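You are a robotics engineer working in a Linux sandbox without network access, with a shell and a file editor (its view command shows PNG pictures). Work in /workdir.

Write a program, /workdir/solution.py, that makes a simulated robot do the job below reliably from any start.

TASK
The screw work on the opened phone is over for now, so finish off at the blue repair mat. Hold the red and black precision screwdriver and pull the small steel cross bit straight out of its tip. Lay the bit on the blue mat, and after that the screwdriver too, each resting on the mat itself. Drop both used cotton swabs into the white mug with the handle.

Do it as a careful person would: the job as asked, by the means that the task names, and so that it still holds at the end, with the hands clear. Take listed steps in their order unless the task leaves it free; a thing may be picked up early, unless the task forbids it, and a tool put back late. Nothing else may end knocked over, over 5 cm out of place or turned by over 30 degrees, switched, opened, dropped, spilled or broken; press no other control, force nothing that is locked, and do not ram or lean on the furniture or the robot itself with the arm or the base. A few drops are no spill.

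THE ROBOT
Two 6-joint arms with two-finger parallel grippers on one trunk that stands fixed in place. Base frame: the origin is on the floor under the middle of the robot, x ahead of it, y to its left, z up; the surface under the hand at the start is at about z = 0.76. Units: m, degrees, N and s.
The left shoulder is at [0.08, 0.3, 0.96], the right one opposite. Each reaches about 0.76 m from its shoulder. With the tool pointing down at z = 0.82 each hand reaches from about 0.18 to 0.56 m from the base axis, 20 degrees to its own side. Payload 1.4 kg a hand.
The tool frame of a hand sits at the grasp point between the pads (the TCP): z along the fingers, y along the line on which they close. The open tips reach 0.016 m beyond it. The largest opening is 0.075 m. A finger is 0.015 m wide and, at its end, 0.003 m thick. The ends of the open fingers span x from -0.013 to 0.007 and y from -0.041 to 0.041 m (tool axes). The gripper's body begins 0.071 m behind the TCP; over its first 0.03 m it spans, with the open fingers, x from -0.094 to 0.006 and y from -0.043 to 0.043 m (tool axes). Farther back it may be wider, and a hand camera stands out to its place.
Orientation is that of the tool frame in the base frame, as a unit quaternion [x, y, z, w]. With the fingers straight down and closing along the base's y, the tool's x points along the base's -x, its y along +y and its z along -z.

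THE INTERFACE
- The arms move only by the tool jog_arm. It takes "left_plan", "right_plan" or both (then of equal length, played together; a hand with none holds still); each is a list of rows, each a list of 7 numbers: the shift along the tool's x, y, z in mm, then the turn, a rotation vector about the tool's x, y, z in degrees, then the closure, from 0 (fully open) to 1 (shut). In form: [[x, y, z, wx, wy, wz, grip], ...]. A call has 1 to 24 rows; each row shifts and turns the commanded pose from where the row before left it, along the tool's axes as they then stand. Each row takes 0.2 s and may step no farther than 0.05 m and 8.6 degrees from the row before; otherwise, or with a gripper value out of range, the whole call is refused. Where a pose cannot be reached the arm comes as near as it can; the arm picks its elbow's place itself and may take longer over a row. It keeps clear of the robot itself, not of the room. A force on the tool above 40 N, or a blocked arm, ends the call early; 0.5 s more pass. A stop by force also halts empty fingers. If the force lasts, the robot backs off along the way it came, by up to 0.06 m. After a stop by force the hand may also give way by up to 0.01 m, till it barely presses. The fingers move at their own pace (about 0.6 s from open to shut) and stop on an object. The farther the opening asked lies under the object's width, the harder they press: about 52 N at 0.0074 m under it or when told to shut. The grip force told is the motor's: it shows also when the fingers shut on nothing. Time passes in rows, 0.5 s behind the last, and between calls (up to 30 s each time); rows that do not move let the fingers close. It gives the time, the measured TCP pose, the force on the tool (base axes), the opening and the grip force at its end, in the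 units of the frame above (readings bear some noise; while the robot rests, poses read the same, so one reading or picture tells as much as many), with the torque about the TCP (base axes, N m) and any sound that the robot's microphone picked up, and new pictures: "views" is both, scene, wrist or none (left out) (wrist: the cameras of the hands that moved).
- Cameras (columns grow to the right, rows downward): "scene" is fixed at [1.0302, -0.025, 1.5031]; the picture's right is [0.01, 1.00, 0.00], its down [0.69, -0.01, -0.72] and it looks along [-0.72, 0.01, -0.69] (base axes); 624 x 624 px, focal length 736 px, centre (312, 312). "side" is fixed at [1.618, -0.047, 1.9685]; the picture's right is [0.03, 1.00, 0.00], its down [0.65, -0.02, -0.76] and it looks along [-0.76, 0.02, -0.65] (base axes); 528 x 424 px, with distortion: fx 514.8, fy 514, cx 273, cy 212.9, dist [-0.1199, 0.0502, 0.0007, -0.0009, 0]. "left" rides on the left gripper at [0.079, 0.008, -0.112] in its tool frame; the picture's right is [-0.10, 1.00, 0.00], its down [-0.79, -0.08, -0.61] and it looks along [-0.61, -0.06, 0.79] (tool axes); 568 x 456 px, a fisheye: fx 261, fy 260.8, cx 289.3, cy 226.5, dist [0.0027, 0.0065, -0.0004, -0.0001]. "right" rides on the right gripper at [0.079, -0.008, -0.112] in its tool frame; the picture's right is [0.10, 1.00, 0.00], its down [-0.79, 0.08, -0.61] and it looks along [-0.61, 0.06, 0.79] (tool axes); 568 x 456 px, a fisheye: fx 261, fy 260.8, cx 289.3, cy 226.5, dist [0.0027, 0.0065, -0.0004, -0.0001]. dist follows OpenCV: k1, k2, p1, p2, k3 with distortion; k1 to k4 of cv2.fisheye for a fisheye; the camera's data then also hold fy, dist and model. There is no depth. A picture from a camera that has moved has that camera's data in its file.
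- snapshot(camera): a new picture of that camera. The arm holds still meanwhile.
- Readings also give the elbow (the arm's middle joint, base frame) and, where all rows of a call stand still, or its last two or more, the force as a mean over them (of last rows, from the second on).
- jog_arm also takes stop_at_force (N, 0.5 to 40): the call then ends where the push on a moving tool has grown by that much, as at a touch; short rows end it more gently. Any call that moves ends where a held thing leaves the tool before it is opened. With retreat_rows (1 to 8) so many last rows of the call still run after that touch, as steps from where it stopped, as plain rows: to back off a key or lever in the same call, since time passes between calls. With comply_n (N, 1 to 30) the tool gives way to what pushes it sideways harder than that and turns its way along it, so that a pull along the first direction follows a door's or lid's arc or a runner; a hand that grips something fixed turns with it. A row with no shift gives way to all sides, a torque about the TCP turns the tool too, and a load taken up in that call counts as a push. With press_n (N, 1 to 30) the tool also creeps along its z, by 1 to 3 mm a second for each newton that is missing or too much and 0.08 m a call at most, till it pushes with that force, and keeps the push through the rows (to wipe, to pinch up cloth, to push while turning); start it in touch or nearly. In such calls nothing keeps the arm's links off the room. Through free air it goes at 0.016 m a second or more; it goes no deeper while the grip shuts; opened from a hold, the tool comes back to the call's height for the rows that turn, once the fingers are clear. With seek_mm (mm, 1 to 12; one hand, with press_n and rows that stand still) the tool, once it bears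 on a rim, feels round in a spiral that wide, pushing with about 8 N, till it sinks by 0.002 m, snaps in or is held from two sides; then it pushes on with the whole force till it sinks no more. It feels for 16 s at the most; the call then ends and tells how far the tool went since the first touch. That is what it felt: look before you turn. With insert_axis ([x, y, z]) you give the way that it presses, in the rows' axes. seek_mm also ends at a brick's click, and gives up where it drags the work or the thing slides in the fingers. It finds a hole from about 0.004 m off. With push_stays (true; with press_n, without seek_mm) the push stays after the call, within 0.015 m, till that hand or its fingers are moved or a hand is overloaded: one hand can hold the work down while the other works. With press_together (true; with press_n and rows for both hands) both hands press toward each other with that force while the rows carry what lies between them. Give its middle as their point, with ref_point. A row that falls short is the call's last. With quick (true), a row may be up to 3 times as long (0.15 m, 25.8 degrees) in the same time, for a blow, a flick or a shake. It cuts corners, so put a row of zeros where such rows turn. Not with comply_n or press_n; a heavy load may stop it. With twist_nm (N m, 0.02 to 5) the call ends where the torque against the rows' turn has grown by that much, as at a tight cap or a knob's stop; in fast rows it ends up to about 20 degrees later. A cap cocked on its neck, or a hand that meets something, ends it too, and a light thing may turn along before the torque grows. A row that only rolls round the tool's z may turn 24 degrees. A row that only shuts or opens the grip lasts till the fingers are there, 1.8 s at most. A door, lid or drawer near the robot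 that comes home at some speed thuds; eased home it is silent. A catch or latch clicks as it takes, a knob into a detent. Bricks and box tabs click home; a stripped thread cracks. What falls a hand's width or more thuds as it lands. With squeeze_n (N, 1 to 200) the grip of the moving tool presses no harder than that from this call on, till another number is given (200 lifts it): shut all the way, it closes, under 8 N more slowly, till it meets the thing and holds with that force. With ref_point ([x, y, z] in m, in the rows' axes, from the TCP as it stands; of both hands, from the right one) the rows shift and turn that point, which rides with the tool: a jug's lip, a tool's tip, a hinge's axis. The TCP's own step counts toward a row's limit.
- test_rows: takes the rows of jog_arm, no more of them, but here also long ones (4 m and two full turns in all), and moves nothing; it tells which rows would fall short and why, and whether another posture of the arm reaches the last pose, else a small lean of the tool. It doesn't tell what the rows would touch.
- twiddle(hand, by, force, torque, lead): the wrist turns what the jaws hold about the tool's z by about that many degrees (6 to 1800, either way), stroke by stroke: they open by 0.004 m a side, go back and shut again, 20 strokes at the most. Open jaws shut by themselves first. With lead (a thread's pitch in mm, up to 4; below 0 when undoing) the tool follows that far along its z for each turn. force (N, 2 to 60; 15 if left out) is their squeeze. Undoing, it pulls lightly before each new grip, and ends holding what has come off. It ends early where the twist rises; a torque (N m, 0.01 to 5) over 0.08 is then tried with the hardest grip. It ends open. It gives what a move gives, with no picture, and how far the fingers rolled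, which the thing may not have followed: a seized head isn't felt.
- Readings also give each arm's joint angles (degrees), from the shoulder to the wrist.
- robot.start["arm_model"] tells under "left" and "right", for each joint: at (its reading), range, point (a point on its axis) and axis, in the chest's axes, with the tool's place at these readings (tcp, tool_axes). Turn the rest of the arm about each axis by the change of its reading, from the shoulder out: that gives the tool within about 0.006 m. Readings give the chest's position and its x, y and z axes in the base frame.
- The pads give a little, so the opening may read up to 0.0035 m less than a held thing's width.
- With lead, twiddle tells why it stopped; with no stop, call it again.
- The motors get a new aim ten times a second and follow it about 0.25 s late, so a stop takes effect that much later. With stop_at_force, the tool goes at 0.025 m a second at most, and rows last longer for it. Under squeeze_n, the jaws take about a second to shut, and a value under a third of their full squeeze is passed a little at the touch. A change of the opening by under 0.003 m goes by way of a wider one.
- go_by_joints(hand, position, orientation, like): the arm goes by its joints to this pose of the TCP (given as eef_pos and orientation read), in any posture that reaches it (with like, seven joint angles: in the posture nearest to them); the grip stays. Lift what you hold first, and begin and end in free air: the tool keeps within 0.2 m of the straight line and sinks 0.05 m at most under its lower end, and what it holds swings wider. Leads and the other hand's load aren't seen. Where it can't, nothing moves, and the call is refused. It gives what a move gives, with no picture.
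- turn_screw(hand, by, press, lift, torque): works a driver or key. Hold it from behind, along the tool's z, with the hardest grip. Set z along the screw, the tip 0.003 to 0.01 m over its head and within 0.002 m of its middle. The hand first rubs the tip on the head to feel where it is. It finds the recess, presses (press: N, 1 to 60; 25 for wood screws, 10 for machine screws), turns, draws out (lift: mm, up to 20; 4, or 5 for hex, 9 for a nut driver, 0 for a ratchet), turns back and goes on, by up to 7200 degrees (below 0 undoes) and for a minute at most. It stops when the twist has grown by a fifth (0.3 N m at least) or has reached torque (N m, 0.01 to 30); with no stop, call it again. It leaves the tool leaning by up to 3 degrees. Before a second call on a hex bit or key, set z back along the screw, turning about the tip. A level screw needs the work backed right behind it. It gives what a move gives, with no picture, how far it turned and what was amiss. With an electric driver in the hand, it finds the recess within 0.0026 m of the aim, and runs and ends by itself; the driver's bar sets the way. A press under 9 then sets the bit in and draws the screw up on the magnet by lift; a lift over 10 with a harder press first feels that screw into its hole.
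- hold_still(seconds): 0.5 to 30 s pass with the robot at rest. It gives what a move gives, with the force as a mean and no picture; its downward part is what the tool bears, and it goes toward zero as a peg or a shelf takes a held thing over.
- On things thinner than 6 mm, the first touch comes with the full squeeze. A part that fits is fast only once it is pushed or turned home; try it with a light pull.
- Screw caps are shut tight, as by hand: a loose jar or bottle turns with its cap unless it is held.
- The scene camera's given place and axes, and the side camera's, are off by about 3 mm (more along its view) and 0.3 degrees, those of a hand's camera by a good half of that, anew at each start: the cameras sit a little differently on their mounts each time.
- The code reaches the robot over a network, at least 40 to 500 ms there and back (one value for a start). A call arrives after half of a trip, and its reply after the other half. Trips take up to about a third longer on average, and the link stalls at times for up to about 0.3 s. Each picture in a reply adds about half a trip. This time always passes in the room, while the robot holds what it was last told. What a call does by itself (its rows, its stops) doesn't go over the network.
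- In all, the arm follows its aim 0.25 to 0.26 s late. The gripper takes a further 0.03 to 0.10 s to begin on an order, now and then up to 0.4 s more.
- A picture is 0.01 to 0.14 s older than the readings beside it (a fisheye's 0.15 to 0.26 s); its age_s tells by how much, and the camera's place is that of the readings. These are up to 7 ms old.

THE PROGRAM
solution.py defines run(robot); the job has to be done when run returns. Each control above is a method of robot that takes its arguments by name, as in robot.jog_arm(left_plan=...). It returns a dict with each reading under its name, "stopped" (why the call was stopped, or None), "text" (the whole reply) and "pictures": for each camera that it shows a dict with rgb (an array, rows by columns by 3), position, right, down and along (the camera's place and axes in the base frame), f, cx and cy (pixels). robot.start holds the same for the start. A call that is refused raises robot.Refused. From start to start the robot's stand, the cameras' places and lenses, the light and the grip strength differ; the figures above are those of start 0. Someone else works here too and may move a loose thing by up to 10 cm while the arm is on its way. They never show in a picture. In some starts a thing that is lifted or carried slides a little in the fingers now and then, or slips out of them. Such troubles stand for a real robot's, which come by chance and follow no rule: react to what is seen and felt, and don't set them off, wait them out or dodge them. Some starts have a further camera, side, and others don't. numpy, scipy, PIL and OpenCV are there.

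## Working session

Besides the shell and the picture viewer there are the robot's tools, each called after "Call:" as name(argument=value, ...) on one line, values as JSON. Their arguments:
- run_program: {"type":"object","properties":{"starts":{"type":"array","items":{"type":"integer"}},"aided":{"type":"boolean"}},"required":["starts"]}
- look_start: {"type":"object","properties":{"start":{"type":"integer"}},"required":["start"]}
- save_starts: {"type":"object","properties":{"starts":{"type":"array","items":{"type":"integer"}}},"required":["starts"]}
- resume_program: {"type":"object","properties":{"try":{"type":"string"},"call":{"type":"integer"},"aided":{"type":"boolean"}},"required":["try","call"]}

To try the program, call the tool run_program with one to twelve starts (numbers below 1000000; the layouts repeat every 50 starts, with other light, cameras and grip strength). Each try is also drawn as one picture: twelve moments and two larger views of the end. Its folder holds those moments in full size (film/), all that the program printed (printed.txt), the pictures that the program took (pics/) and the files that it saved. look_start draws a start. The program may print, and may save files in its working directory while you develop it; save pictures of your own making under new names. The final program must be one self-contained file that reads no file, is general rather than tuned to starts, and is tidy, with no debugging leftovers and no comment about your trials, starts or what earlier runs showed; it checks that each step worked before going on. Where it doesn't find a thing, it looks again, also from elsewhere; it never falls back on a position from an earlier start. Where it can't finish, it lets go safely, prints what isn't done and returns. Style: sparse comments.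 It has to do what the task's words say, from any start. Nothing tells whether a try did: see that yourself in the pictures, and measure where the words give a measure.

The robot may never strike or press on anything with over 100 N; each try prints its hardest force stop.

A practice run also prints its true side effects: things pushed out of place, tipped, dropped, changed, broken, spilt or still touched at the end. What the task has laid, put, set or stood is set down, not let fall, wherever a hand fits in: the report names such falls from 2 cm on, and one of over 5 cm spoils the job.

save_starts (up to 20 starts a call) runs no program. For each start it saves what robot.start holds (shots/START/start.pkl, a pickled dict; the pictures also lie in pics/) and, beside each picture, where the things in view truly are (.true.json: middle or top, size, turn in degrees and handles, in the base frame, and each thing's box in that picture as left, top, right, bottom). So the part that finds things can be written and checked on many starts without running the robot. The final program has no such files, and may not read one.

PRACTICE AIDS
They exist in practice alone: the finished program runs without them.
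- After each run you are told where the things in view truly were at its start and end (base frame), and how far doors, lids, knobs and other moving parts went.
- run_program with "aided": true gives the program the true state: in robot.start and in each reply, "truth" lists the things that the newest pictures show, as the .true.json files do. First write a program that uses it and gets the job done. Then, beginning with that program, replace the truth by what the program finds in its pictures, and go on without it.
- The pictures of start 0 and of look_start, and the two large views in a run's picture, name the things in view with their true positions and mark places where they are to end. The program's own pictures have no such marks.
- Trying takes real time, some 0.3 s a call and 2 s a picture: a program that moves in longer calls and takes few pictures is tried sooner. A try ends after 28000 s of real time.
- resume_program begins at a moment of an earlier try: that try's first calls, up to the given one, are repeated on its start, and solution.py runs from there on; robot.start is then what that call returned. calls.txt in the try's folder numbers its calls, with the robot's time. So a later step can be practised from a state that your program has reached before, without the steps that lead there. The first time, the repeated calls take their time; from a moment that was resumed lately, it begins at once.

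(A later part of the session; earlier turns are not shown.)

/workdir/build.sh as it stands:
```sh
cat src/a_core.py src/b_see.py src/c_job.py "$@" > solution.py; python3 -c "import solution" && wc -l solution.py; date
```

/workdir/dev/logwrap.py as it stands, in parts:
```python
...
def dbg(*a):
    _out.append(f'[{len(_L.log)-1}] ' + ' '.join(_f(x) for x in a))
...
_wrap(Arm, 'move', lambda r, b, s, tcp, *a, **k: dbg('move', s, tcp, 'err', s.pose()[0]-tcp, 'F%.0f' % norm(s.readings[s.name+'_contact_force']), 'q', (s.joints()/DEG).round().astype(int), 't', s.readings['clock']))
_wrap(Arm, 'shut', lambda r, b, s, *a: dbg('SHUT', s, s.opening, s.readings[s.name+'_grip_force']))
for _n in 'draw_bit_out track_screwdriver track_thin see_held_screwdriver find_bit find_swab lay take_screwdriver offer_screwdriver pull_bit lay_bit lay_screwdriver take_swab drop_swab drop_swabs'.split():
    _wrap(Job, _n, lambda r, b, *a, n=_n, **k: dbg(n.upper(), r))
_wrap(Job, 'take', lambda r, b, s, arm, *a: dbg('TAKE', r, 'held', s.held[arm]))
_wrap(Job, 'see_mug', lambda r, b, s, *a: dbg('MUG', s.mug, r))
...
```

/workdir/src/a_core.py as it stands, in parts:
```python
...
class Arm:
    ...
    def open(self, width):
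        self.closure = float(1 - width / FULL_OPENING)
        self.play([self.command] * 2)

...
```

```bash
cd /workdir && head -300 src/c_job.py
```

```text
# ---------------------------------------------------------------- the job

THIN_RADIUS = 2.3 * MM
STICK_RADIUS = 1.2 * MM
SWAB_COUNT = 2
SWAB_LENGTH = 75 * MM
HEAD_INSET = 8 * MM
OVER_RIM = 95 * MM
BIT_LENGTH = 28 * MM
BIT_GRIP_Z = 9.5 * MM
PRESS = 5.5 * MM

# Fingers, body, motor, camera and wrist of a hand, as boxes in mm along the tool's axes.
HAND_BOXES = (((-12, 6), (-12, 12), (-20, 16)), ((-50, 6), (-55, 55), (-100, -60)),
              ((-94, -50), (-35, 35), (-100, -70)), ((40, 88), (-16, 16), (-122, -102)),
              ((-40, 40), (-40, 40), (-200, -120)))
HAND_POINTS = np.array([point for box in HAND_BOXES
                        for point in product(*(np.linspace(*span, 3) for span in box))]) * MM


def fingertips(tcp, axes, openings):
    """Points along the ends of both fingers at each of these openings."""
    spread = np.outer([-1, 1], np.array(openings) / 2 + 1.5 * MM).ravel()
    points = list(product(np.linspace(TIP_BACK, TIP_FRONT, 5), spread, [TIP_Z]))
    return tcp + np.array(points) @ axes.T


def vantage(rod, tcp, axes):
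    """The TCP moved along a rod as far as it takes for the fingers not to hide it."""
    ahead = -np.sign(rod.axis @ axes[:, 0]) * level(bearing(rod.axis))
    margin = (5 + 30 * abs(rod.axis @ axes[:, 1])) * MM
    return tcp + ahead * max(0, (rod.centre - tcp) @ ahead + margin)


def levelling_pitch(held):
    """The hand's pitch at which the rod that it holds lies level."""
    return np.arctan(-held.axis[2] / held.axis[0])


class Job:
    def __init__(self, robot):
        self.robot = robot
        readings = dict(robot.start)
        self.left, self.right = Arm(robot, "left", readings), Arm(robot, "right", readings)
        self.arms = self.left, self.right
        self.fixed = {name: View(picture) for name, picture in robot.start["pictures"].items()
                      if name in ("scene", "side")}
        self.mat = self.room = self.mug = self.bit = None
        self.held = {}
        self.bit_allowance = 0.0
        self.swabs_to_go, self.swab_slipped = SWAB_COUNT, False
        self.swab_routes, self.tried_grips = [], []

    # Looking

    def picture(self, camera):
        return View(self.robot.snapshot(camera=camera)["pictures"][camera])

    def look(self, arm):
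        return arm.locate(self.picture(arm.name), self.mat)

    def look_from_afar(self):
        for name, last in self.fixed.items():
            view = self.fixed[name] = self.picture(name)
            if last.registered:
                view.place, view.axes, view.registered = last.place, last.axes, True
            elif self.mat:
                self.mat.register(view, self.mat.middle, 0.015, 0.02)
        return list(self.fixed.values())

    def hover(self, arm, ahead, aside, height, pitch=15):
        """Hold a hand over the mat, ahead of its middle and to the arm's own side."""
        tcp = self.mat.middle + [ahead, aside * arm.side, height]
        for lean in range(pitch, 76, 15):
            axes = tool_axes(bearing(tcp - arm.shoulder), lean * DEG)
            if arm.chain.strain(tcp, axes) < 8 and self.gap_to_mug(tcp, axes) > 40 * MM:
                arm.travel(tcp, axes)
                return

    def lookouts(self, arm, places):
        for place in places:
            self.hover(arm, *place)
            yield self.look(arm)

    def search_for_mug(self, views):
        return find_mug(views, self.mat, self.mat.middle + [0.22, 0, 0], 0.22)

    def survey(self):
        pictures = self.robot.start["pictures"]
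        views = list(self.fixed.values()) + [View(pictures[arm.name]) for arm in self.arms]
        self.mat = Mat.find(views[:1])
        if self.mat:
            for arm, view in zip(self.arms, views[-2:]):
                arm.locate(view, self.mat)
        for arm in self.arms:
            arm.move(*arm.rest, roughly=True)
        views = self.look_from_afar()
        if not self.mat:
            views += [self.picture(arm.name) for arm in self.arms]
            mats = (Mat.find(views[k:] + views[:k]) for k in range(len(views)))
            self.mat = next(filter(None, mats), None)
            if not self.mat:
                raise Unseen("the mat")
            views = self.look_from_afar()
        for arm, places in ((self.left, [(0, 0.13, 0.17), (-0.02, 0.135, 0.07)]),
                            (self.right, [(-0.04, 0.13, 0.09)])):
            arm.closure = 0.55
            views += self.lookouts(arm, places)
        self.room = Room(self.mat, [view for view in views if view.registered])
        self.mug = self.search_for_mug(views)

    # Choosing poses

    def gap_to_mug(self, tcp, axes):
        if self.mug is None:
            return np.inf
        offsets = tcp + HAND_POINTS @ axes.T - self.mug
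        beside = np.hypot(offsets[:, 0], offsets[:, 1]) - MUG_RADIUS
        return beside[offsets[:, 2] < 12 * MM].min(initial=np.inf)

    def lowered(self, point, axes, in_hand, openings, widen=2 * MM):
        """The TCP that brings a point of the hand to this one, as far as the fingertips allow."""
        tcp = point - axes @ in_hand
        tips = fingertips(tcp, axes, openings)
        return tcp + UP * max(0, (self.mat.height(tips, widen) - tips[:, 2]).max())

    def choose(self, arm, options):
        """The cheapest of these (cost, tcp, axes, ...) that is in reach and clear of the mug."""
        gaps = [self.gap_to_mug(*option[1:3]) for option in options]
        costs = [option[0] + 2 * max(0, 45 - gap / MM) for option, gap in zip(options, gaps)]
        best, lowest = None, np.inf
        for k in np.argsort(costs)[:500]:
            if costs[k] < lowest and gaps[k] > 8 * MM:
                cost = costs[k] + 2 * arm.chain.strain(*options[k][1:3])
                if cost < lowest:
                    best, lowest = options[k][1:], cost
        if best is None:
            raise Trouble(f"the {arm.name} hand has no clear way there")
        return best

    # Taking and laying

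    def take(self, arm, rod, plan, track, force, thickness):
        """Close in on a lying rod, following it in the hand's camera, and grip it."""
        views = []
        for height in (56 * MM, 24 * MM):
            for _ in range(3):
                tcp, axes, opening = plan(arm, rod)
                arm.closure = 1 - opening / FULL_OPENING
                arm.travel(vantage(rod, tcp, axes) + height * UP, axes)
                views.append(self.look(arm))
                before, rod = rod, track(views, rod)
                if rod is None:
                    self.tried_grips.append(tcp)
                    raise Trouble("it is no longer where it was seen")
                if norm(rod.centre - before.centre) < 15 * MM and rod.axis @ before.axis > 0.97:
                    break
                del views[:-1]
        tcp, axes, opening = plan(arm, rod)
        now, now_axes = arm.pose()
        if norm(rotvec(axes @ now_axes.T)) > 8 * DEG or norm((tcp - now)[:2]) > 8 * MM:
            arm.travel(tcp + height * UP, axes)
        arm.closure = 1 - opening / FULL_OPENING
        arm.move(tcp + 9 * MM * UP, axes, step=7 * MM)
        arm.settle(tcp + 9 * MM * UP, (3, 1.3, 2.5))
        arm.move(tcp, axes, step=4 * MM, touching=True)
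        self.tried_grips.append(tcp)
        arm.shut(force)
        if not thickness[0] < arm.opening < thickness[1]:
            arm.open(opening)
            raise Trouble("the fingers did not get it alone")
        held = rod.into(*arm.pose())
        self.held[arm] = Rod(held.centre * [1, 0, 1], unit(held.axis * [1, 0, 1]), rod.length)
        return rod

    def plan_handle_grip(self, arm, screwdriver):
        options, opening = [], 32 * MM
        pitches, rolls, skews = (-10, 0, 15, 30), (-8, 0, 8), (-12, -6, 0, 6, 12)
        for way, pitch, roll, skew in product((1, -1), pitches, rolls, skews):
            axes = tool_axes(bearing(-way * screwdriver.axis) + skew * DEG, pitch * DEG, roll * DEG)
            tcp = self.lowered(screwdriver.at(-15 * MM), axes, [0, 0, 7.5 * MM], [opening])
            cost = 40 * (way < 0) + abs(pitch) + 2 * abs(roll) + abs(skew)
            options.append((cost, tcp + 0.5 * MM * UP, axes, opening))
        return self.choose(arm, options)

    def plan_swab_grip(self, arm, swab):
        """Upright fingers on a cotton head are best: they can pinch the thin stick out."""
        end = min(swab.length / 2, SWAB_LENGTH - swab.length / 2)
        heads = [end - HEAD_INSET] + [HEAD_INSET - end] * int(swab.length > SWAB_LENGTH - 8 * MM)
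        stick = [s for s in np.arange(-16, 17, 8) * MM if abs(s) < max(end - 15 * MM, MM)]
        pitches, skews = (0, 5, 12, 20, 30, 40), range(-30, 31, 15)
        options = []
        for way, pitch, skew, shift in product((1, -1), pitches, skews, heads + stick):
            axes = tool_axes(bearing(way * swab.axis) + skew * DEG, pitch * DEG)
            opening = (14 + abs(skew) / 4) * MM
            on_pad = np.clip(pitch / 3 - 2 * way * np.sign(shift), -2, 3) * MM
            grip = at_height(swab.at(shift), DESK_Z - 5 * MM), axes, [on_pad, 0, TIP_Z]
            tcp = self.lowered(*grip, np.linspace(0, opening, 4))
            astride_ridge = self.lowered(*grip, [opening], -MM)[2] < tcp[2] - MM
            top = swab.at(shift)[2] + (THIN_RADIUS if shift in heads else STICK_RADIUS)
            bite = top - (tcp + axes @ [TIP_FRONT, 0, TIP_Z])[2]
            room = self.room.at(fingertips(tcp, axes, [opening + 5 * MM]))[0].min()
            tcp = tcp - PRESS * UP * (not astride_ridge)
            cost = (pitch + abs(skew) + 50 * (shift in stick) + 70 * astride_ridge
                    + 30 * max(0, 3 - bite / MM) ** 2 + 8 * max(0, 5 - room / MM)
                    + sum(30 * (norm(tcp - tried) < 8 * MM) for tried in self.tried_grips))
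            options.append((cost, tcp, axes, opening))
        return self.choose(arm, options)

    def track_screwdriver(self, views, screwdriver):
        found = find_screwdriver(views[-1:], screwdriver.centre, 0.14)
        if found is None or len(views) == 1 or norm(found.centre - screwdriver.centre) > 6 * MM:
            return found
        return fit_screwdriver(views, found, np.eye(3), np.full(3, 4 * MM), np.full(3, 4 * DEG))[0]

    def track_thin(self, views, rod):
        trace = trace_rod(views[-1], rod)
        if trace is None or trace.whiteness < 0.15:
            return None
        partly_hidden = trace.rod.length < rod.length - 6 * MM
        shift = (rod.centre - trace.rod.centre) @ trace.rod.axis * partly_hidden
        length = max(trace.rod.length, min(rod.length, SWAB_LENGTH))
        return self.settled(Rod(trace.rod.at(shift), trace.rod.axis, length), views[-1])

    def settled(self, rod, view):
        """A thin rod moved along the line of sight to the height at which it rests."""
        along = np.linspace(-0.45, 0.45, 30) * rod.length
        on_stick = (rod.length > 60 * MM) & (abs(along) < 22 * MM)
        ground = self.mat.height(rod.at(along)) + np.where(on_stick, STICK_RADIUS, THIN_RADIUS)
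        slopes = np.linspace(-0.12, 0.12, 25)
        heights = (ground - np.outer(slopes, along)).max(1) + 1e-4 * abs(slopes)
        ends = rod.at(along[[0, -1]]) - view.place
        levels = heights.min() + slopes[heights.argmin()] * along[[0, -1]]
        ends = view.place + ends * ((levels - view.place[2]) / ends[:, 2])[:, None]
        return Rod(ends.mean(0), unit(ends[1] - ends[0]), rod.length)

    def lay(self, arm, span, radius, least, leans=(0,), avoid=()):
        """Set the held rod down on a free part of the mat; span is its extent from its centre."""
        held = self.held[arm]
        now = held.out_of(*arm.pose())
        spots = self.room.spots(least)
        options = []
        for heading, lean in product(np.arange(-105, 106, 7.5), leans):
            axes = tool_axes(heading * DEG, levelling_pitch(held) + lean * DEG)
            axis = axes @ held.axis
            points = spots[:, None] + np.outer(np.linspace(*span, 27), axis)
            things, ridges = (distance.min(1) for distance in self.room.at(points))
            distances = np.linalg.norm(spots - now.centre, axis=1)
            costs = (0.08 * distances - np.minimum(things, least + 12 * MM)
                     - 0.7 * np.minimum(ridges, 12 * MM)) / MM + 4 * (1 - axis @ now.axis)
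            for box in avoid:
                costs += 10 * self.mat.inside(points, [box], -4 * MM).any(1)
            for k in sorted(np.flatnonzero(things > least), key=costs.__getitem__)[:12]:
                centre = at_height(spots[k], self.mat.height(points[k]).max() + radius)
                tcp = self.lowered(centre, axes, held.centre, [2 * radius])
                options.append((costs[k] + lean / 3, tcp, axes))
        tcp, axes = self.choose(arm, options)
        arm.move(tcp + 22 * MM * UP, axes, step=0.02, roughly=True)
        self.look(arm)
        arm.move(tcp + 6 * MM * UP, axes, step=8 * MM)
        arm.settle(tcp + 6 * MM * UP, (4, 3, 2))
        arm.move(tcp - MM * UP, axes, step=3.5 * MM, touching=True)
        laid = held.out_of(*arm.pose())
        arm.open(arm.opening + 4 * MM)
        arm.open(arm.opening + 5 * MM)
        arm.rise(tcp[2] + 15 * MM, step=5 * MM)
        arm.rise(tcp[2] + 55 * MM)
        return laid

    # The steps

    def take_screwdriver(self):
        arm = self.right
        places = [(-0.07, 0.22, 0.15), (0, 0.08, 0.17), (0.04, 0.3, 0.17, 30), (-0.1, 0.1, 0.13)]
        for view in chain([self.look(arm)], self.lookouts(arm, places)):
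            views = [view, *self.look_from_afar()]
            screwdriver = find_screwdriver(views, arm.shoulder + [0.3, 0.13, 0], 0.3, least=0.3)
            if screwdriver:
                break
        else:
            raise Unseen("the screwdriver")
        self.take(arm, screwdriver, self.plan_handle_grip, self.track_screwdriver,
                  force=45, thickness=(10 * MM, 19 * MM))
        tcp = arm.pose()[0]
        inward = unit((self.mat.middle - tcp) * [1, 1, 0])
        arm.move(tcp + 9 * MM * UP, step=5 * MM)
        arm.move(tcp + 24 * MM * UP + 40 * MM * inward, step=0.015, roughly=True)

    def pulling_axes(self, axis):
        """The left hand's axes for taking hold of a bit that points this way."""
        outward = -axis * np.sign(self.held[self.right].axis[0])
        tilt = rot(unit(np.cross(outward, UP)) * np.arcsin(outward[2]))
        return tilt @ tool_axes(bearing(outward), 15 * DEG, -45 * DEG)

    def pulling_pose(self, screwdriver):
        axes = self.pulling_axes(screwdriver.axis)
        beyond = (13.3 if screwdriver.axis @ axes[:, 0] > 0 else 10) * MM + self.bit_allowance
        return screwdriver.at(CHUCK_END + beyond) - BIT_GRIP_Z * axes[:, 2], axes
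```

```bash
cd /workdir && tail -n +301 src/c_job.py
```

```text
    def offer_screwdriver(self):
        """Hold the screwdriver low over free mat, where the left hand reaches its bit."""
        held, spots, options = self.held[self.right], self.room.spots(15 * MM), []
        for heading in np.arange(-60, 31, 15):
            axes = tool_axes(heading * DEG, levelling_pitch(held), 40 * DEG)
            axis = axes @ held.axis
            beneath = spots[:, None] + np.outer([-0.04, -0.02, 0, 0.015, 0.03, 0.045], axis)
            things = self.room.at(beneath)[0]
            costs = (0.06 * abs(spots[:, 1] + 0.03) + 0.02 * spots[:, 0]
                     - np.minimum(things.min(1), 28 * MM)) / MM + 0.1 * abs(heading + 15)
            options += [(costs[k], at_height(spots[k], FLOOR_Z + 34 * MM), axes)
                        for k in np.argsort(costs)[:40]]
        for _, chuck, axes in sorted(options, key=lambda option: option[0]):
            tcp = chuck - axes @ held.at(CHUCK_END)
            grip = self.pulling_pose(held.out_of(tcp, axes))
            if all(arm.chain.strain(point, frame) < 7 and self.gap_to_mug(point, frame) > 40 * MM
                   for arm, (point, frame) in ((self.right, (tcp, axes)), (self.left, grip))):
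                self.right.move(tcp, axes, step=0.02)
                return
        raise Trouble("there is no free place where both hands can meet")

    def see_held_screwdriver(self):
        views = [self.look(arm) for arm in self.arms]
        pose = self.right.pose()
        screwdriver = find_held_screwdriver(views, self.held[self.right], *pose)
        if not self.right.holding or screwdriver is None:
            raise Trouble("the screwdriver is not in the hand as it should be")
        self.held[self.right] = screwdriver.into(*pose)
        return screwdriver, chuck_is_empty(views, screwdriver)

    def pull_bit(self):
        left = self.left
        if not self.right.holding:
            self.take_screwdriver()
        self.offer_screwdriver()
        self.look(self.right)
        tcp, axes = self.pulling_pose(self.held[self.right].out_of(*self.right.pose()))
        left.closure = 1 - 22 * MM / FULL_OPENING
        left.travel(tcp - 55 * MM * axes[:, 2], axes)
        for back in (18 * MM, 0):
            tcp, axes = self.pulling_pose(self.see_held_screwdriver()[0])
            left.move(tcp - back * axes[:, 2], axes, step=8 * MM)
            left.settle(tcp - back * axes[:, 2], (1, 1, 2))
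        screwdriver, empty = self.see_held_screwdriver()
        bit = Rod(screwdriver.at(BIT_END - BIT_LENGTH / 2), screwdriver.axis, BIT_LENGTH)
        if not empty:
            left.settle(self.pulling_pose(screwdriver)[0], (0.8, 0.7, 1.5))
            left.shut(45)
            if not left.holding or left.opening > 5 * MM:
                self.bit_allowance += 2 * MM if left.holding else -1.5 * MM
                left.open(22 * MM)
                raise Trouble("the fingers missed the bit")
            self.held[left] = bit.into(*left.pose())
            self.draw_bit_out(bit.axis)
        self.bit = bit._replace(centre=bit.at(30 * MM))

    def draw_bit_out(self, axis):
        left = self.left
        for stroke in (34 * MM, 12 * MM, 12 * MM):
            with suppress(Trouble):
                left.move(left.pose()[0] + stroke * axis, step=4 * MM, touching=True)
            screwdriver, empty = self.see_held_screwdriver()
            tcp, axes = left.pose()
            gap = (tcp + BIT_GRIP_Z * axes[:, 2] - screwdriver.at(CHUCK_END)) @ axis
            if empty or left.holding and gap > BIT_LENGTH + 11 * MM:
                return
            if left.opening < 2.2 * MM:
                break
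        left.open(22 * MM)
        raise Trouble("the bit stayed in the screwdriver")

    def find_bit(self):
        """The bit, as the nearest small thing that lies where the mat was bare."""
        offset = self.bit.centre - self.mat.middle
        places = [(offset[0] + 0.02, offset[1] + 0.03, 0.09),
                  (offset[0] + 0.07, offset[1], 0.15, 30)]
        middle = at_height(self.bit.centre, FLOOR_Z + THIN_RADIUS)
        for view in chain([self.look(self.left)], self.lookouts(self.left, places)):
            traces = [trace for trace in find_rods(view, middle, 0.15)
                      if 16 * MM < trace.rod.length < 40 * MM and trace.whiteness > 0.12
                      and trace.plain_ground > 0.7 and self.room.at(trace.rod.centre)[0] > 3 * MM]
            if traces:
                return min(traces, key=lambda trace: norm(trace.rod.centre - middle)).rod
        raise Unseen("a bit on the bare mat")

    def lay_bit(self):
        left, right = self.left, self.right
        tcp = right.pose()[0]
        short = 0.1 - (self.bit.centre[1] - tcp[1])
        if short > 10 * MM:
            right.move(tcp - [0, short, 0], step=0.015)
        if left.holding:
            self.bit = self.lay(left, (-BIT_LENGTH / 2, BIT_LENGTH / 2), THIN_RADIUS, 10 * MM,
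                                leans=(0, 10), avoid=[MAT_SCREW_GRID])
        self.bit = self.find_bit()
        self.room.occupy(self.bit)

    def lay_screwdriver(self):
        self.hover(self.left, -0.02, 0.135, 0.09)
        if not self.right.holding:
            self.take_screwdriver()
        self.see_held_screwdriver()
        for swab in self.swabs_in(self.look_from_afar()[0]):
            self.room.occupy(swab)
        laid = self.lay(self.right, (CAP_END + 4 * MM, CHUCK_END - 4 * MM), HANDLE_RADIUS, 12 * MM)
        found = find_screwdriver([self.look(self.right)], laid.centre, 0.12)
        if found is None:
            raise Trouble("the screwdriver is not where it was laid")
        body = found.at(np.linspace(CAP_END, CHUCK_END, 40))
        if self.room.at(body)[0].min() < 5 * MM:
            raise Trouble("the screwdriver does not lie on the mat alone")
        self.room.occupy(Rod(body.mean(0), found.axis, CHUCK_END - CAP_END), 12 * MM)

    def swabs_in(self, view, shortest=44 * MM):
        """The swabs in a picture, each with its axis toward the freer end."""
        swabs = []
        middle = at_height(self.mat.middle + [0.07, 0, 0], FLOOR_Z + THIN_RADIUS)
        for trace in find_rods(view, middle, 0.3):
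            rod = trace.rod
            astray = min((route.distance(rod.centre) for route in self.swab_routes), default=np.inf)
            if rod.length > 44 * MM:
                possible = astray < 0.13 or self.mat.inside(rod.centre, [MAT_OUTLINE])
            else:
                is_bit = self.bit and self.bit.distance(rod.centre) < 15 * MM
                possible = astray < 0.05 and not is_bit
            if possible and shortest < rod.length < 0.1 and looks_like_swab(trace, astray < 0.05):
                beyond = rod.at(np.outer([-1, 1], rod.length / 2 + np.arange(4, 15) * MM))
                rear, front = abs(blueness(view.colours(beyond))).mean(1)
                rod = rod._replace(axis=-rod.axis) if rear > front else rod
                swabs.append(self.settled(rod, view))
        return swabs

    def find_swab(self):
        """The swab that lies most in the open, if any is left."""
        self.right.park()
        places = [(0.02, 0.11, 0.13), (0.12, 0.06, 0.17, 30), (0.03, 0, 0.1), (0.2, 0.15, 0.17, 45),
                  (0.1, -0.06, 0.17, 30)]
        views, swabs, in_doubt = [], [], self.swabs_to_go or self.swab_slipped
        for view in self.lookouts(self.left, places if in_doubt else places[:2]):
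            views.append(view)
            swabs = self.swabs_in(view) or self.swabs_in(self.look_from_afar()[0])
            if swabs:
                break
        if not swabs and in_doubt:
            swabs = [piece for view in views for piece in self.swabs_in(view, 26 * MM)]
        return max(swabs, key=lambda swab: swab.length, default=None)

    def take_swab(self, swab):
        try:
            arm = self.left
            self.plan_swab_grip(arm, swab)
        except Trouble:
            arm = self.right
            self.left.park()
        goal = swab.centre if self.mug is None else at_height(self.mug, FLOOR_Z)
        way = goal - swab.centre
        self.swab_routes.append(Rod(swab.centre + way / 2, unit(way), norm(way)))
        self.room.vacate(swab)
        swab = self.take(arm, swab, self.plan_swab_grip, self.track_thin,
                         force=20, thickness=(0.35 * MM, 5.5 * MM))
        (tcp, axes), hidden = arm.pose(), max(0, SWAB_LENGTH - swab.length)
        held = self.held[arm]
        self.held[arm] = Rod(held.at(-hidden / 2), held.axis, SWAB_LENGTH)
        if hidden > 8 * MM and self.gap_to_mug(tcp + 0.08 * swab.axis, axes) > 30 * MM:
            # Draw a covered end out at a slope, so that what lies on it slides off and stays.
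            pivot = swab.at(swab.length / 2 - SWAB_LENGTH)
            tilt = rot(np.cross(swab.axis, UP) * 32 * DEG)
            tcp = pivot + tilt @ (tcp - pivot) + 4 * MM * swab.axis
            arm.move(tcp, tilt @ axes, step=4 * MM, touching=True, roughly=True)
            tcp = tcp + (hidden + 5 * MM) * swab.axis
            arm.move(tcp, step=8 * MM, touching=True, roughly=True)
        arm.move(tcp + 30 * MM * UP, step=0.01, roughly=True)
        return arm

    def see_mug(self, arm):
        """Look for the mug anew, and tell how far it is from where it was last seen."""
        views, last = [self.look(arm), *self.look_from_afar()], self.mug
        found = None if last is None else find_mug(views, self.mat, last, 0.13)
        if found is None:
            found = self.search_for_mug(views)
        if found is None:
            raise Unseen("the mug")
        self.mug = found
        return np.inf if last is None else norm(found - last)

    def over_mug(self, arm, height, pitches):
        """A pose with the held swab over the mug and the fingertips this far above its rim."""
        options = []
        for rank, pitch in enumerate(pitches):
            axes = tool_axes(bearing(self.mug - arm.shoulder), pitch)
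            offset = at_height(axes @ self.held[arm].centre, TIP_Z * axes[2, 2])
            options.append((100 * rank, self.mug + height * UP - offset, axes))
        return self.choose(arm, options)

    def drop_swab(self, arm):
        if self.mug is None:
            self.hover(arm, 0.08, 0.05, 0.19, 45)
            self.see_mug(arm)
        slopes = np.array([78, 70, 60, 50]) * DEG
        steep = np.minimum(levelling_pitch(self.held[arm]) + slopes, 90 * DEG)
        offset, heading = (arm.pose()[0] - self.mug) * [1, 1, 0], bearing(self.mug - arm.shoulder)
        if norm(offset) < 0.14:
            offset = 0.14 * unit(offset - MUG_RADIUS * level(heading))
        arm.move(self.mug + offset + OVER_RIM * UP, tool_axes(heading, 45 * DEG), roughly=True)
        self.see_mug(arm)
        for _ in range(4):
            arm.move(*self.over_mug(arm, OVER_RIM, steep))
            arm.move(*self.over_mug(arm, 26 * MM, steep), step=0.012)
            if self.see_mug(arm) < 12 * MM:
                arm.open(16 * MM)
                return
            arm.rise(self.mug[2] + OVER_RIM)
        raise Trouble("the mug is not seen twice in the same place")

    def drop_swabs(self):
        for _ in range(SWAB_COUNT + 2):
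            arm = next((arm for arm in self.arms if arm.holding), None)
            if arm is None:
                swab = self.find_swab()
                if swab is None and self.swabs_to_go:
                    raise Unseen("a swab")
                if swab is None:
                    return
                self.swabs_to_go = max(self.swabs_to_go, 1)
                arm = self.take_swab(swab)
            try:
                self.drop_swab(arm)
            except Trouble:
                self.swab_slipped = True
                raise
            finally:
                if self.mug is not None and norm((arm.pose()[0] - self.mug)[:2]) < MUG_RADIUS:
                    self.swabs_to_go -= not arm.holding
                    arm.rise(self.mug[2] + OVER_RIM)
        raise Trouble("a swab is still outside the mug")

    # Running the steps

    def back_off(self):
        """Take empty hands up and out of each other's way."""
        for arm in self.arms:
            if not arm.holding:
                with suppress(Trouble):
                    arm.open(max(arm.opening, 20 * MM))
                    tcp, axes = arm.pose()
                    if tcp[2] < CRUISE_Z - 10 * MM:
                        arm.move(tcp + 20 * MM * (UP - axes[:, 2]), step=0.01, roughly=True)
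                    if arm is self.left and self.bit is None:
                        self.hover(arm, -0.02, 0.135, 0.09)

    def let_go(self):
        """Set down whatever a hand still holds."""
        for arm in self.arms:
            if arm.holding:
                half = max(self.held[arm].length / 2, -CAP_END * (arm.opening > 8 * MM))
                self.lay(arm, (-half, half), max(arm.opening / 2, THIN_RADIUS), 5 * MM)

    def attempt(self, step, tries):
        searches = 0
        for _ in range(tries):
            try:
                step()
                return True
            except (Trouble, ValueError) as trouble:
                print(f"{step.__name__}: {trouble}")
                searches += isinstance(trouble, Unseen)
            if self.mat:
                self.back_off()
            if searches == 3:
                break
        return False

    def withdraw(self):
        for arm in self.arms:
            with suppress(Trouble):
                arm.park()


def run(robot):
    job = Job(robot)
    steps = "pull the bit", "lay the bit", "lay the screwdriver", "drop both swabs"
    done = dict.fromkeys(steps, False)
    if job.attempt(job.survey, 1):
        done["pull the bit"] = job.attempt(job.pull_bit, 8)
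        if done["pull the bit"]:
            done["lay the bit"] = job.attempt(job.lay_bit, 4)
        done["lay the screwdriver"] = job.attempt(job.lay_screwdriver, 6)
        job.attempt(job.let_go, 3)
        if not any(arm.holding for arm in job.arms):
            done["drop both swabs"] = job.attempt(job.drop_swabs, 10)
            job.attempt(job.let_go, 3)
    job.withdraw()
    undone = [step for step, worked in done.items() if not worked]
    print("Not done: " + ", ".join(undone) if undone else "The job is done.")
```

```bash
cd /workdir && python3 - <<'E'
import re
s=open('dev/logwrap.py').read()
s=s.replace("lambda r, b, s, arm, *a: dbg('TAKE'","lambda r, b, s, arm, *a, **k: dbg('TAKE'")
s=s.replace("lambda r, b, s, *a:","lambda r, b, s, *a, **k:")
open('dev/logwrap.py','w').write(s)
E
grep -n "lambda" dev/logwrap.py | cut -c1-110; sh build.sh dev/logwrap.py
```

```text
31:def _wrap(cls, name, after, before=lambda *a, **k: None):
44:_wrap(Arm, 'locate', _lk, lambda s, *a: s.pose())
45:_wrap(Arm, 'settle', lambda r, b, s, tcp, *a: dbg('settle', s, b[1], '->', (tcp-s.pose()[0])@s.pose()[1], l
46:_wrap(Arm, 'move', lambda r, b, s, tcp, *a, **k: dbg('move', s, tcp, 'err', s.pose()[0]-tcp, 'F%.0f' % norm
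47:_wrap(Arm, 'shut', lambda r, b, s, *a, **k: dbg('SHUT', s, s.opening, s.readings[s.name+'_grip_force']))
49:    _wrap(Job, _n, lambda r, b, *a, n=_n, **k: dbg(n.upper(), r))
50:_wrap(Job, 'take', lambda r, b, s, arm, *a, **k: dbg('TAKE', r, 'held', s.held[arm]))
51:_wrap(Job, 'see_mug', lambda r, b, s, *a, **k: dbg('MUG', s.mug, r))
52:_wrap(Job, 'survey', lambda r, b, s, *a, **k: dbg('SURVEY', s.mat.middle.round(4).tolist(), s.mat.yaw/DEG, 
53:_wrap(Job, '__init__', lambda r, b, s, *a, **k: globals().update(_J=s))
66:_wrap(Arm, 'rebase', lambda r, b, s, *a, **k: (dbg('REBASE', s, s.pose()[0], _L.log[-1][0], s.readings['clo
1547 solution.py
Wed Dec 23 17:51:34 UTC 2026
```

Call:
run_program(starts=[301])

```text
start 301: the program ran to its end; ended at 251 s after 150 calls; force stops 0; side effects: none; picture: runs/033_start301/film.png
truly, at the start (base frame, m): precision screwdriver middle [0.327, -0.166, 0.772], turned 10.0 degrees; silicone repair mat middle [0.468, 0.078, 0.763], turned -90.0 degrees; used cotton swab middle [0.509, 0.087, 0.765], turned -69.0 degrees; mug middle [0.708, 0.054, 0.808], turned -90.0 degrees; used cotton swab middle [0.47, 0.149, 0.765], turned 147.0 degrees; pry pick middle [0.41, 0.398, 0.855], turned -80.0 degrees; plastic spacer frame middle [0.445, 0.388, 0.857], turned -100.0 degrees; foam pad case lid middle [0.428, 0.395, 0.851], turned to -0.0 degrees (shut 0.0, open 170.0); black foam pad middle [0.428, 0.395, 0.837], turned -109.0 degrees; foam pad case middle [0.428, 0.395, 0.84], turned -109.0 degrees; pry pick case lid middle [0.432, 0.411, 0.873], turned to -0.0 degrees (shut 0.0, open 170.0); pry pick case middle [0.432, 0.411, 0.862], turned -109.0 degrees; thin black cable middle [0.373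, -0.25, 0.763]; cracker middle [0.471, -0.365, 0.789], turned -133.0 degrees; pry pick middle [0.415, 0.437, 0.855], turned 60.0 degrees; cracker middle [0.47, -0.362, 0.784], turned -129.0 degrees
truly, at the end (base frame, m): precision screwdriver middle [0.444, -0.077, 0.771], turned 89.0 degrees; silicone repair mat middle [0.468, 0.078, 0.763], turned -90.0 degrees; used cotton swab middle [0.717, 0.065, 0.799], turned -22.0 degrees; mug middle [0.708, 0.054, 0.808], turned -90.0 degrees; used cotton swab middle [0.707, 0.068, 0.798], turned 162.0 degrees; pry pick middle [0.41, 0.398, 0.855], turned -80.0 degrees; plastic spacer frame middle [0.445, 0.388, 0.857], turned -100.0 degrees; pry pick case lid middle [0.432, 0.411, 0.873], turned to -0.0 degrees (shut 0.0, open 170.0); foam pad case lid middle [0.428, 0.395, 0.851], turned to -0.0 degrees (shut 0.0, open 170.0); pry pick case middle [0.432, 0.411, 0.862], turned -109.0 degrees; black foam pad middle [0.428, 0.395, 0.837], turned -109.0 degrees; foam pad case middle [0.428, 0.395, 0.84], turned -109.0 degrees; multimeter box lid middle [0.398, 0.439, 0.83], turned to -0.0 degrees (shut 0.0, open 150.0); cracker middle [0.471, -0.365, 0.789], turned -133.0 degrees; wrapper scrap middle [0.489, -0.35, 0.791], turned -131.0 degrees; cracker middle [0.47, -0.362, 0.784], turned -129.0 degrees
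truly, parts that move: foam pad case lid turns from 0 (shut) to 170 (open) degrees: -0 at the start, -0 to -0 on the way, -0 at the end; pry pick case lid turns from 0 (shut) to 170 (open) degrees: -0 at the start, -0 to -0 on the way, -0 at the end; multimeter box lid turns from 0 (shut) to 150 (open) degrees: -0 at the start, -0 to -0 on the way, -0 at the end; tweezer leaf turns from 3 (shut) to 0 (open) degrees: 3.2 at the start, 3.2 to 3.2 on the way, 3.2 at the end; screwdriver swivel cap turns from 0 (shut) to 360 (open) degrees: 0 at the start, -0.8 to 0.6 on the way, 0.6 at the end; battery plug turns from 0 (shut) to 80 (open) degrees: -0 at the start, -0 to -0 on the way, -0 at the end; new battery plug turns from 0 (shut) to 80 (open) degrees: 80 at the start, 80 to 80 on the way, 80 at the end
pull_bit: stopped in row 7 (right hand): the held thing left the tool; the commanded pose is now the measured one
The job is done.
```

View /workdir/runs/033_start301/film.png

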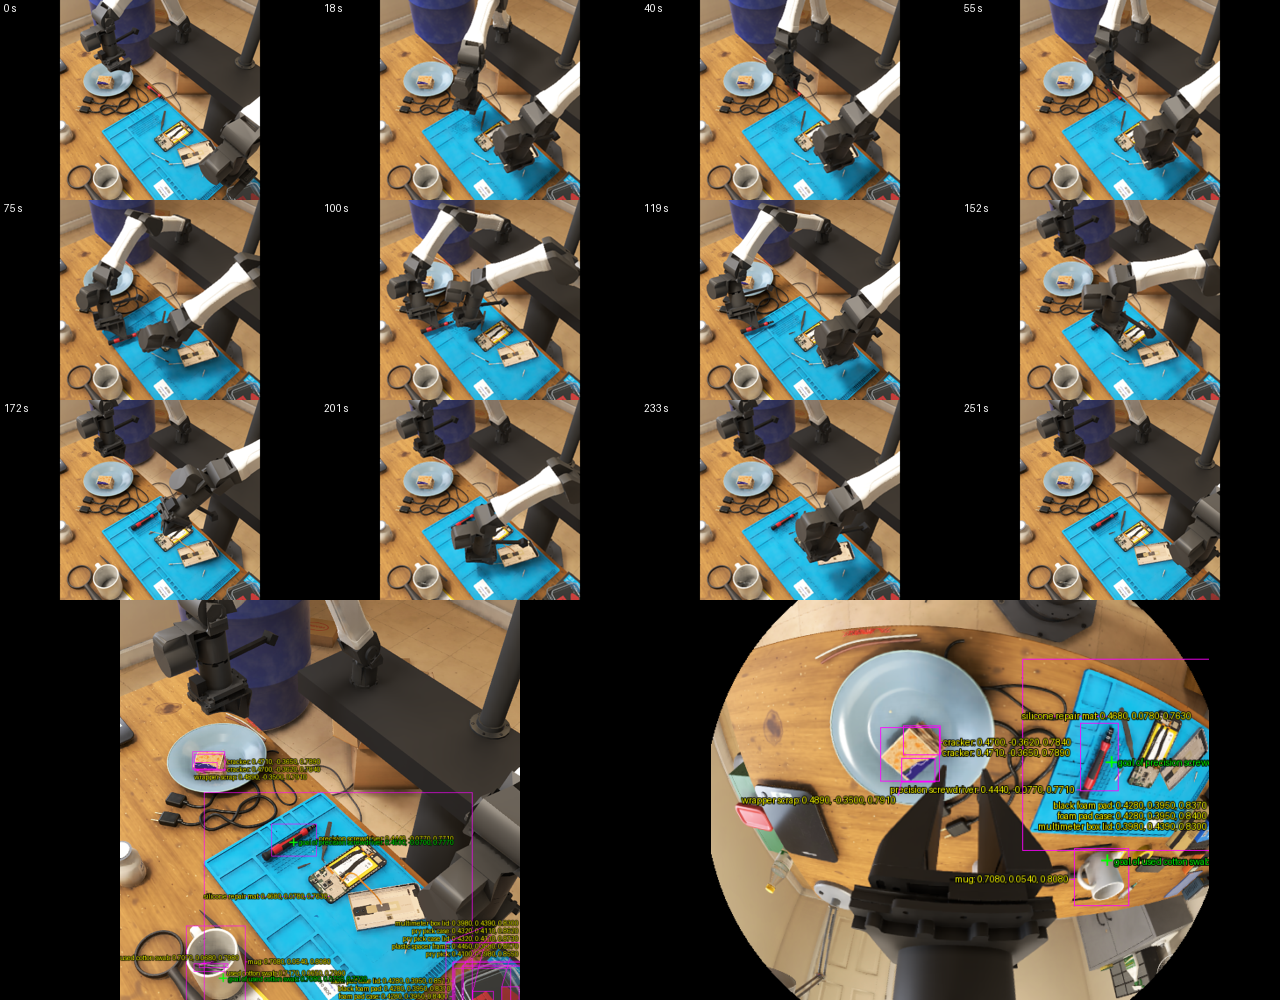

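```bash
cd /workdir && grep -v "^\[[0-9]*\] \(move\|look\|settle\)" runs/033_start301/dbg.txt | cut -c1-170
```

```text
[11] SURVEY [0.4685, 0.0727, 0.766] 358.9 mug (236.0 -15.0 95.0)
[18] TRACK_SCREWDRIVER Rod((-148.9 -240.2 12.5) h95 s2 L0)
[20] TRACK_SCREWDRIVER Rod((-146.0 -240.3 12.1) h91 s2 L0)
[23] SHUT right 0.0149 37.4
[23] TAKE Rod((-146.0 -240.3 12.1) h91 s2 L0) held Rod((15.0 0.0 7.6) h-0 s-2 L0)
[25] NOTE stopped in row 7 (right hand): the held thing left the tool; the commanded pose is now the measured one
[25] FAIL move stopped in row 7 (right hand): the held thing left the tool; the commanded pose is now the
[34] TRACK_SCREWDRIVER Rod((-138.9 -228.7 13.0) h92 s2 L0)
[36] TRACK_SCREWDRIVER Rod((-139.3 -227.2 16.0) h93 s4 L0)
[39] SHUT right 0.0139 43.9
[39] TAKE Rod((-139.3 -227.2 16.0) h93 s4 L0) held Rod((14.6 0.0 6.9) h0 s-4 L0)
[41] TAKE_SCREWDRIVER None
[42] OFFER_SCREWDRIVER None
[47] SEE_HELD_SCREWDRIVER Rod((86.8 -120.6 33.9) h162 s-1 L0) False
[51] SEE_HELD_SCREWDRIVER Rod((87.8 -120.9 33.7) h162 s-0 L0) False
[55] SEE_HELD_SCREWDRIVER Rod((87.0 -120.5 33.7) h162 s-1 L0) False
[58] SHUT left 0.003 56.3
[59] NOTE heard: pop
[61] SEE_HELD_SCREWDRIVER Rod((81.7 -117.6 33.8) h164 s-1 L0) True
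[61] DRAW_BIT_OUT None
[61] PULL_BIT None
[70] LAY Rod((-3.7 -94.7 13.8) h164 s0 L28)
[71] FIND_BIT Rod((-2.8 -93.9 5.0) h165 s0 L31)
[71] LAY_BIT None
[75] SEE_HELD_SCREWDRIVER Rod((81.0 -184.3 31.8) h163 s-1 L0) True
[85] LAY Rod((-28.7 -153.8 12.5) h179 s0 L0)
[86] LAY_SCREWDRIVER None
[91] FIND_SWAB Rod((41.6 6.9 5.0) h-70 s0 L75)
[94] TRACK_THIN Rod((41.1 7.8 5.0) h-70 s0 L77)
[96] TRACK_THIN Rod((41.3 7.3 5.0) h-70 s0 L77)
[100] SHUT left 0.0036 23.1
[100] TAKE Rod((41.3 7.3 5.0) h-70 s0 L77) held Rod((-25.6 0.0 16.9) h180 s5 L77)
[101] TAKE_SWAB left
[105] MUG (237.0 -12.0 95.0) 0.003162
[110] MUG (236.0 -12.0 95.0) 0.001
[111] NOTE heard: thud
[111] DROP_SWAB None
[116] FIND_SWAB Rod((15.9 62.6 5.0) h-35 s0 L51)
[119] TRACK_THIN Rod((15.2 62.4 5.0) h-35 s0 L53)
[121] TRACK_THIN Rod((15.6 62.2 5.0) h-34 s0 L53)
[124] SHUT left 0.0036 24.1
[124] TAKE Rod((15.6 62.2 5.0) h-34 s0 L53) held Rod((17.6 0.0 12.4) h-180 s5 L53)
[125] TAKE_SWAB left
[129] MUG (237.0 -14.0 95.0) 0.002236
[134] MUG (236.0 -13.0 95.0) 0.001414
[135] DROP_SWAB None
[147] FIND_SWAB None
[147] DROP_SWABS None
[150] CPU 20.17
```

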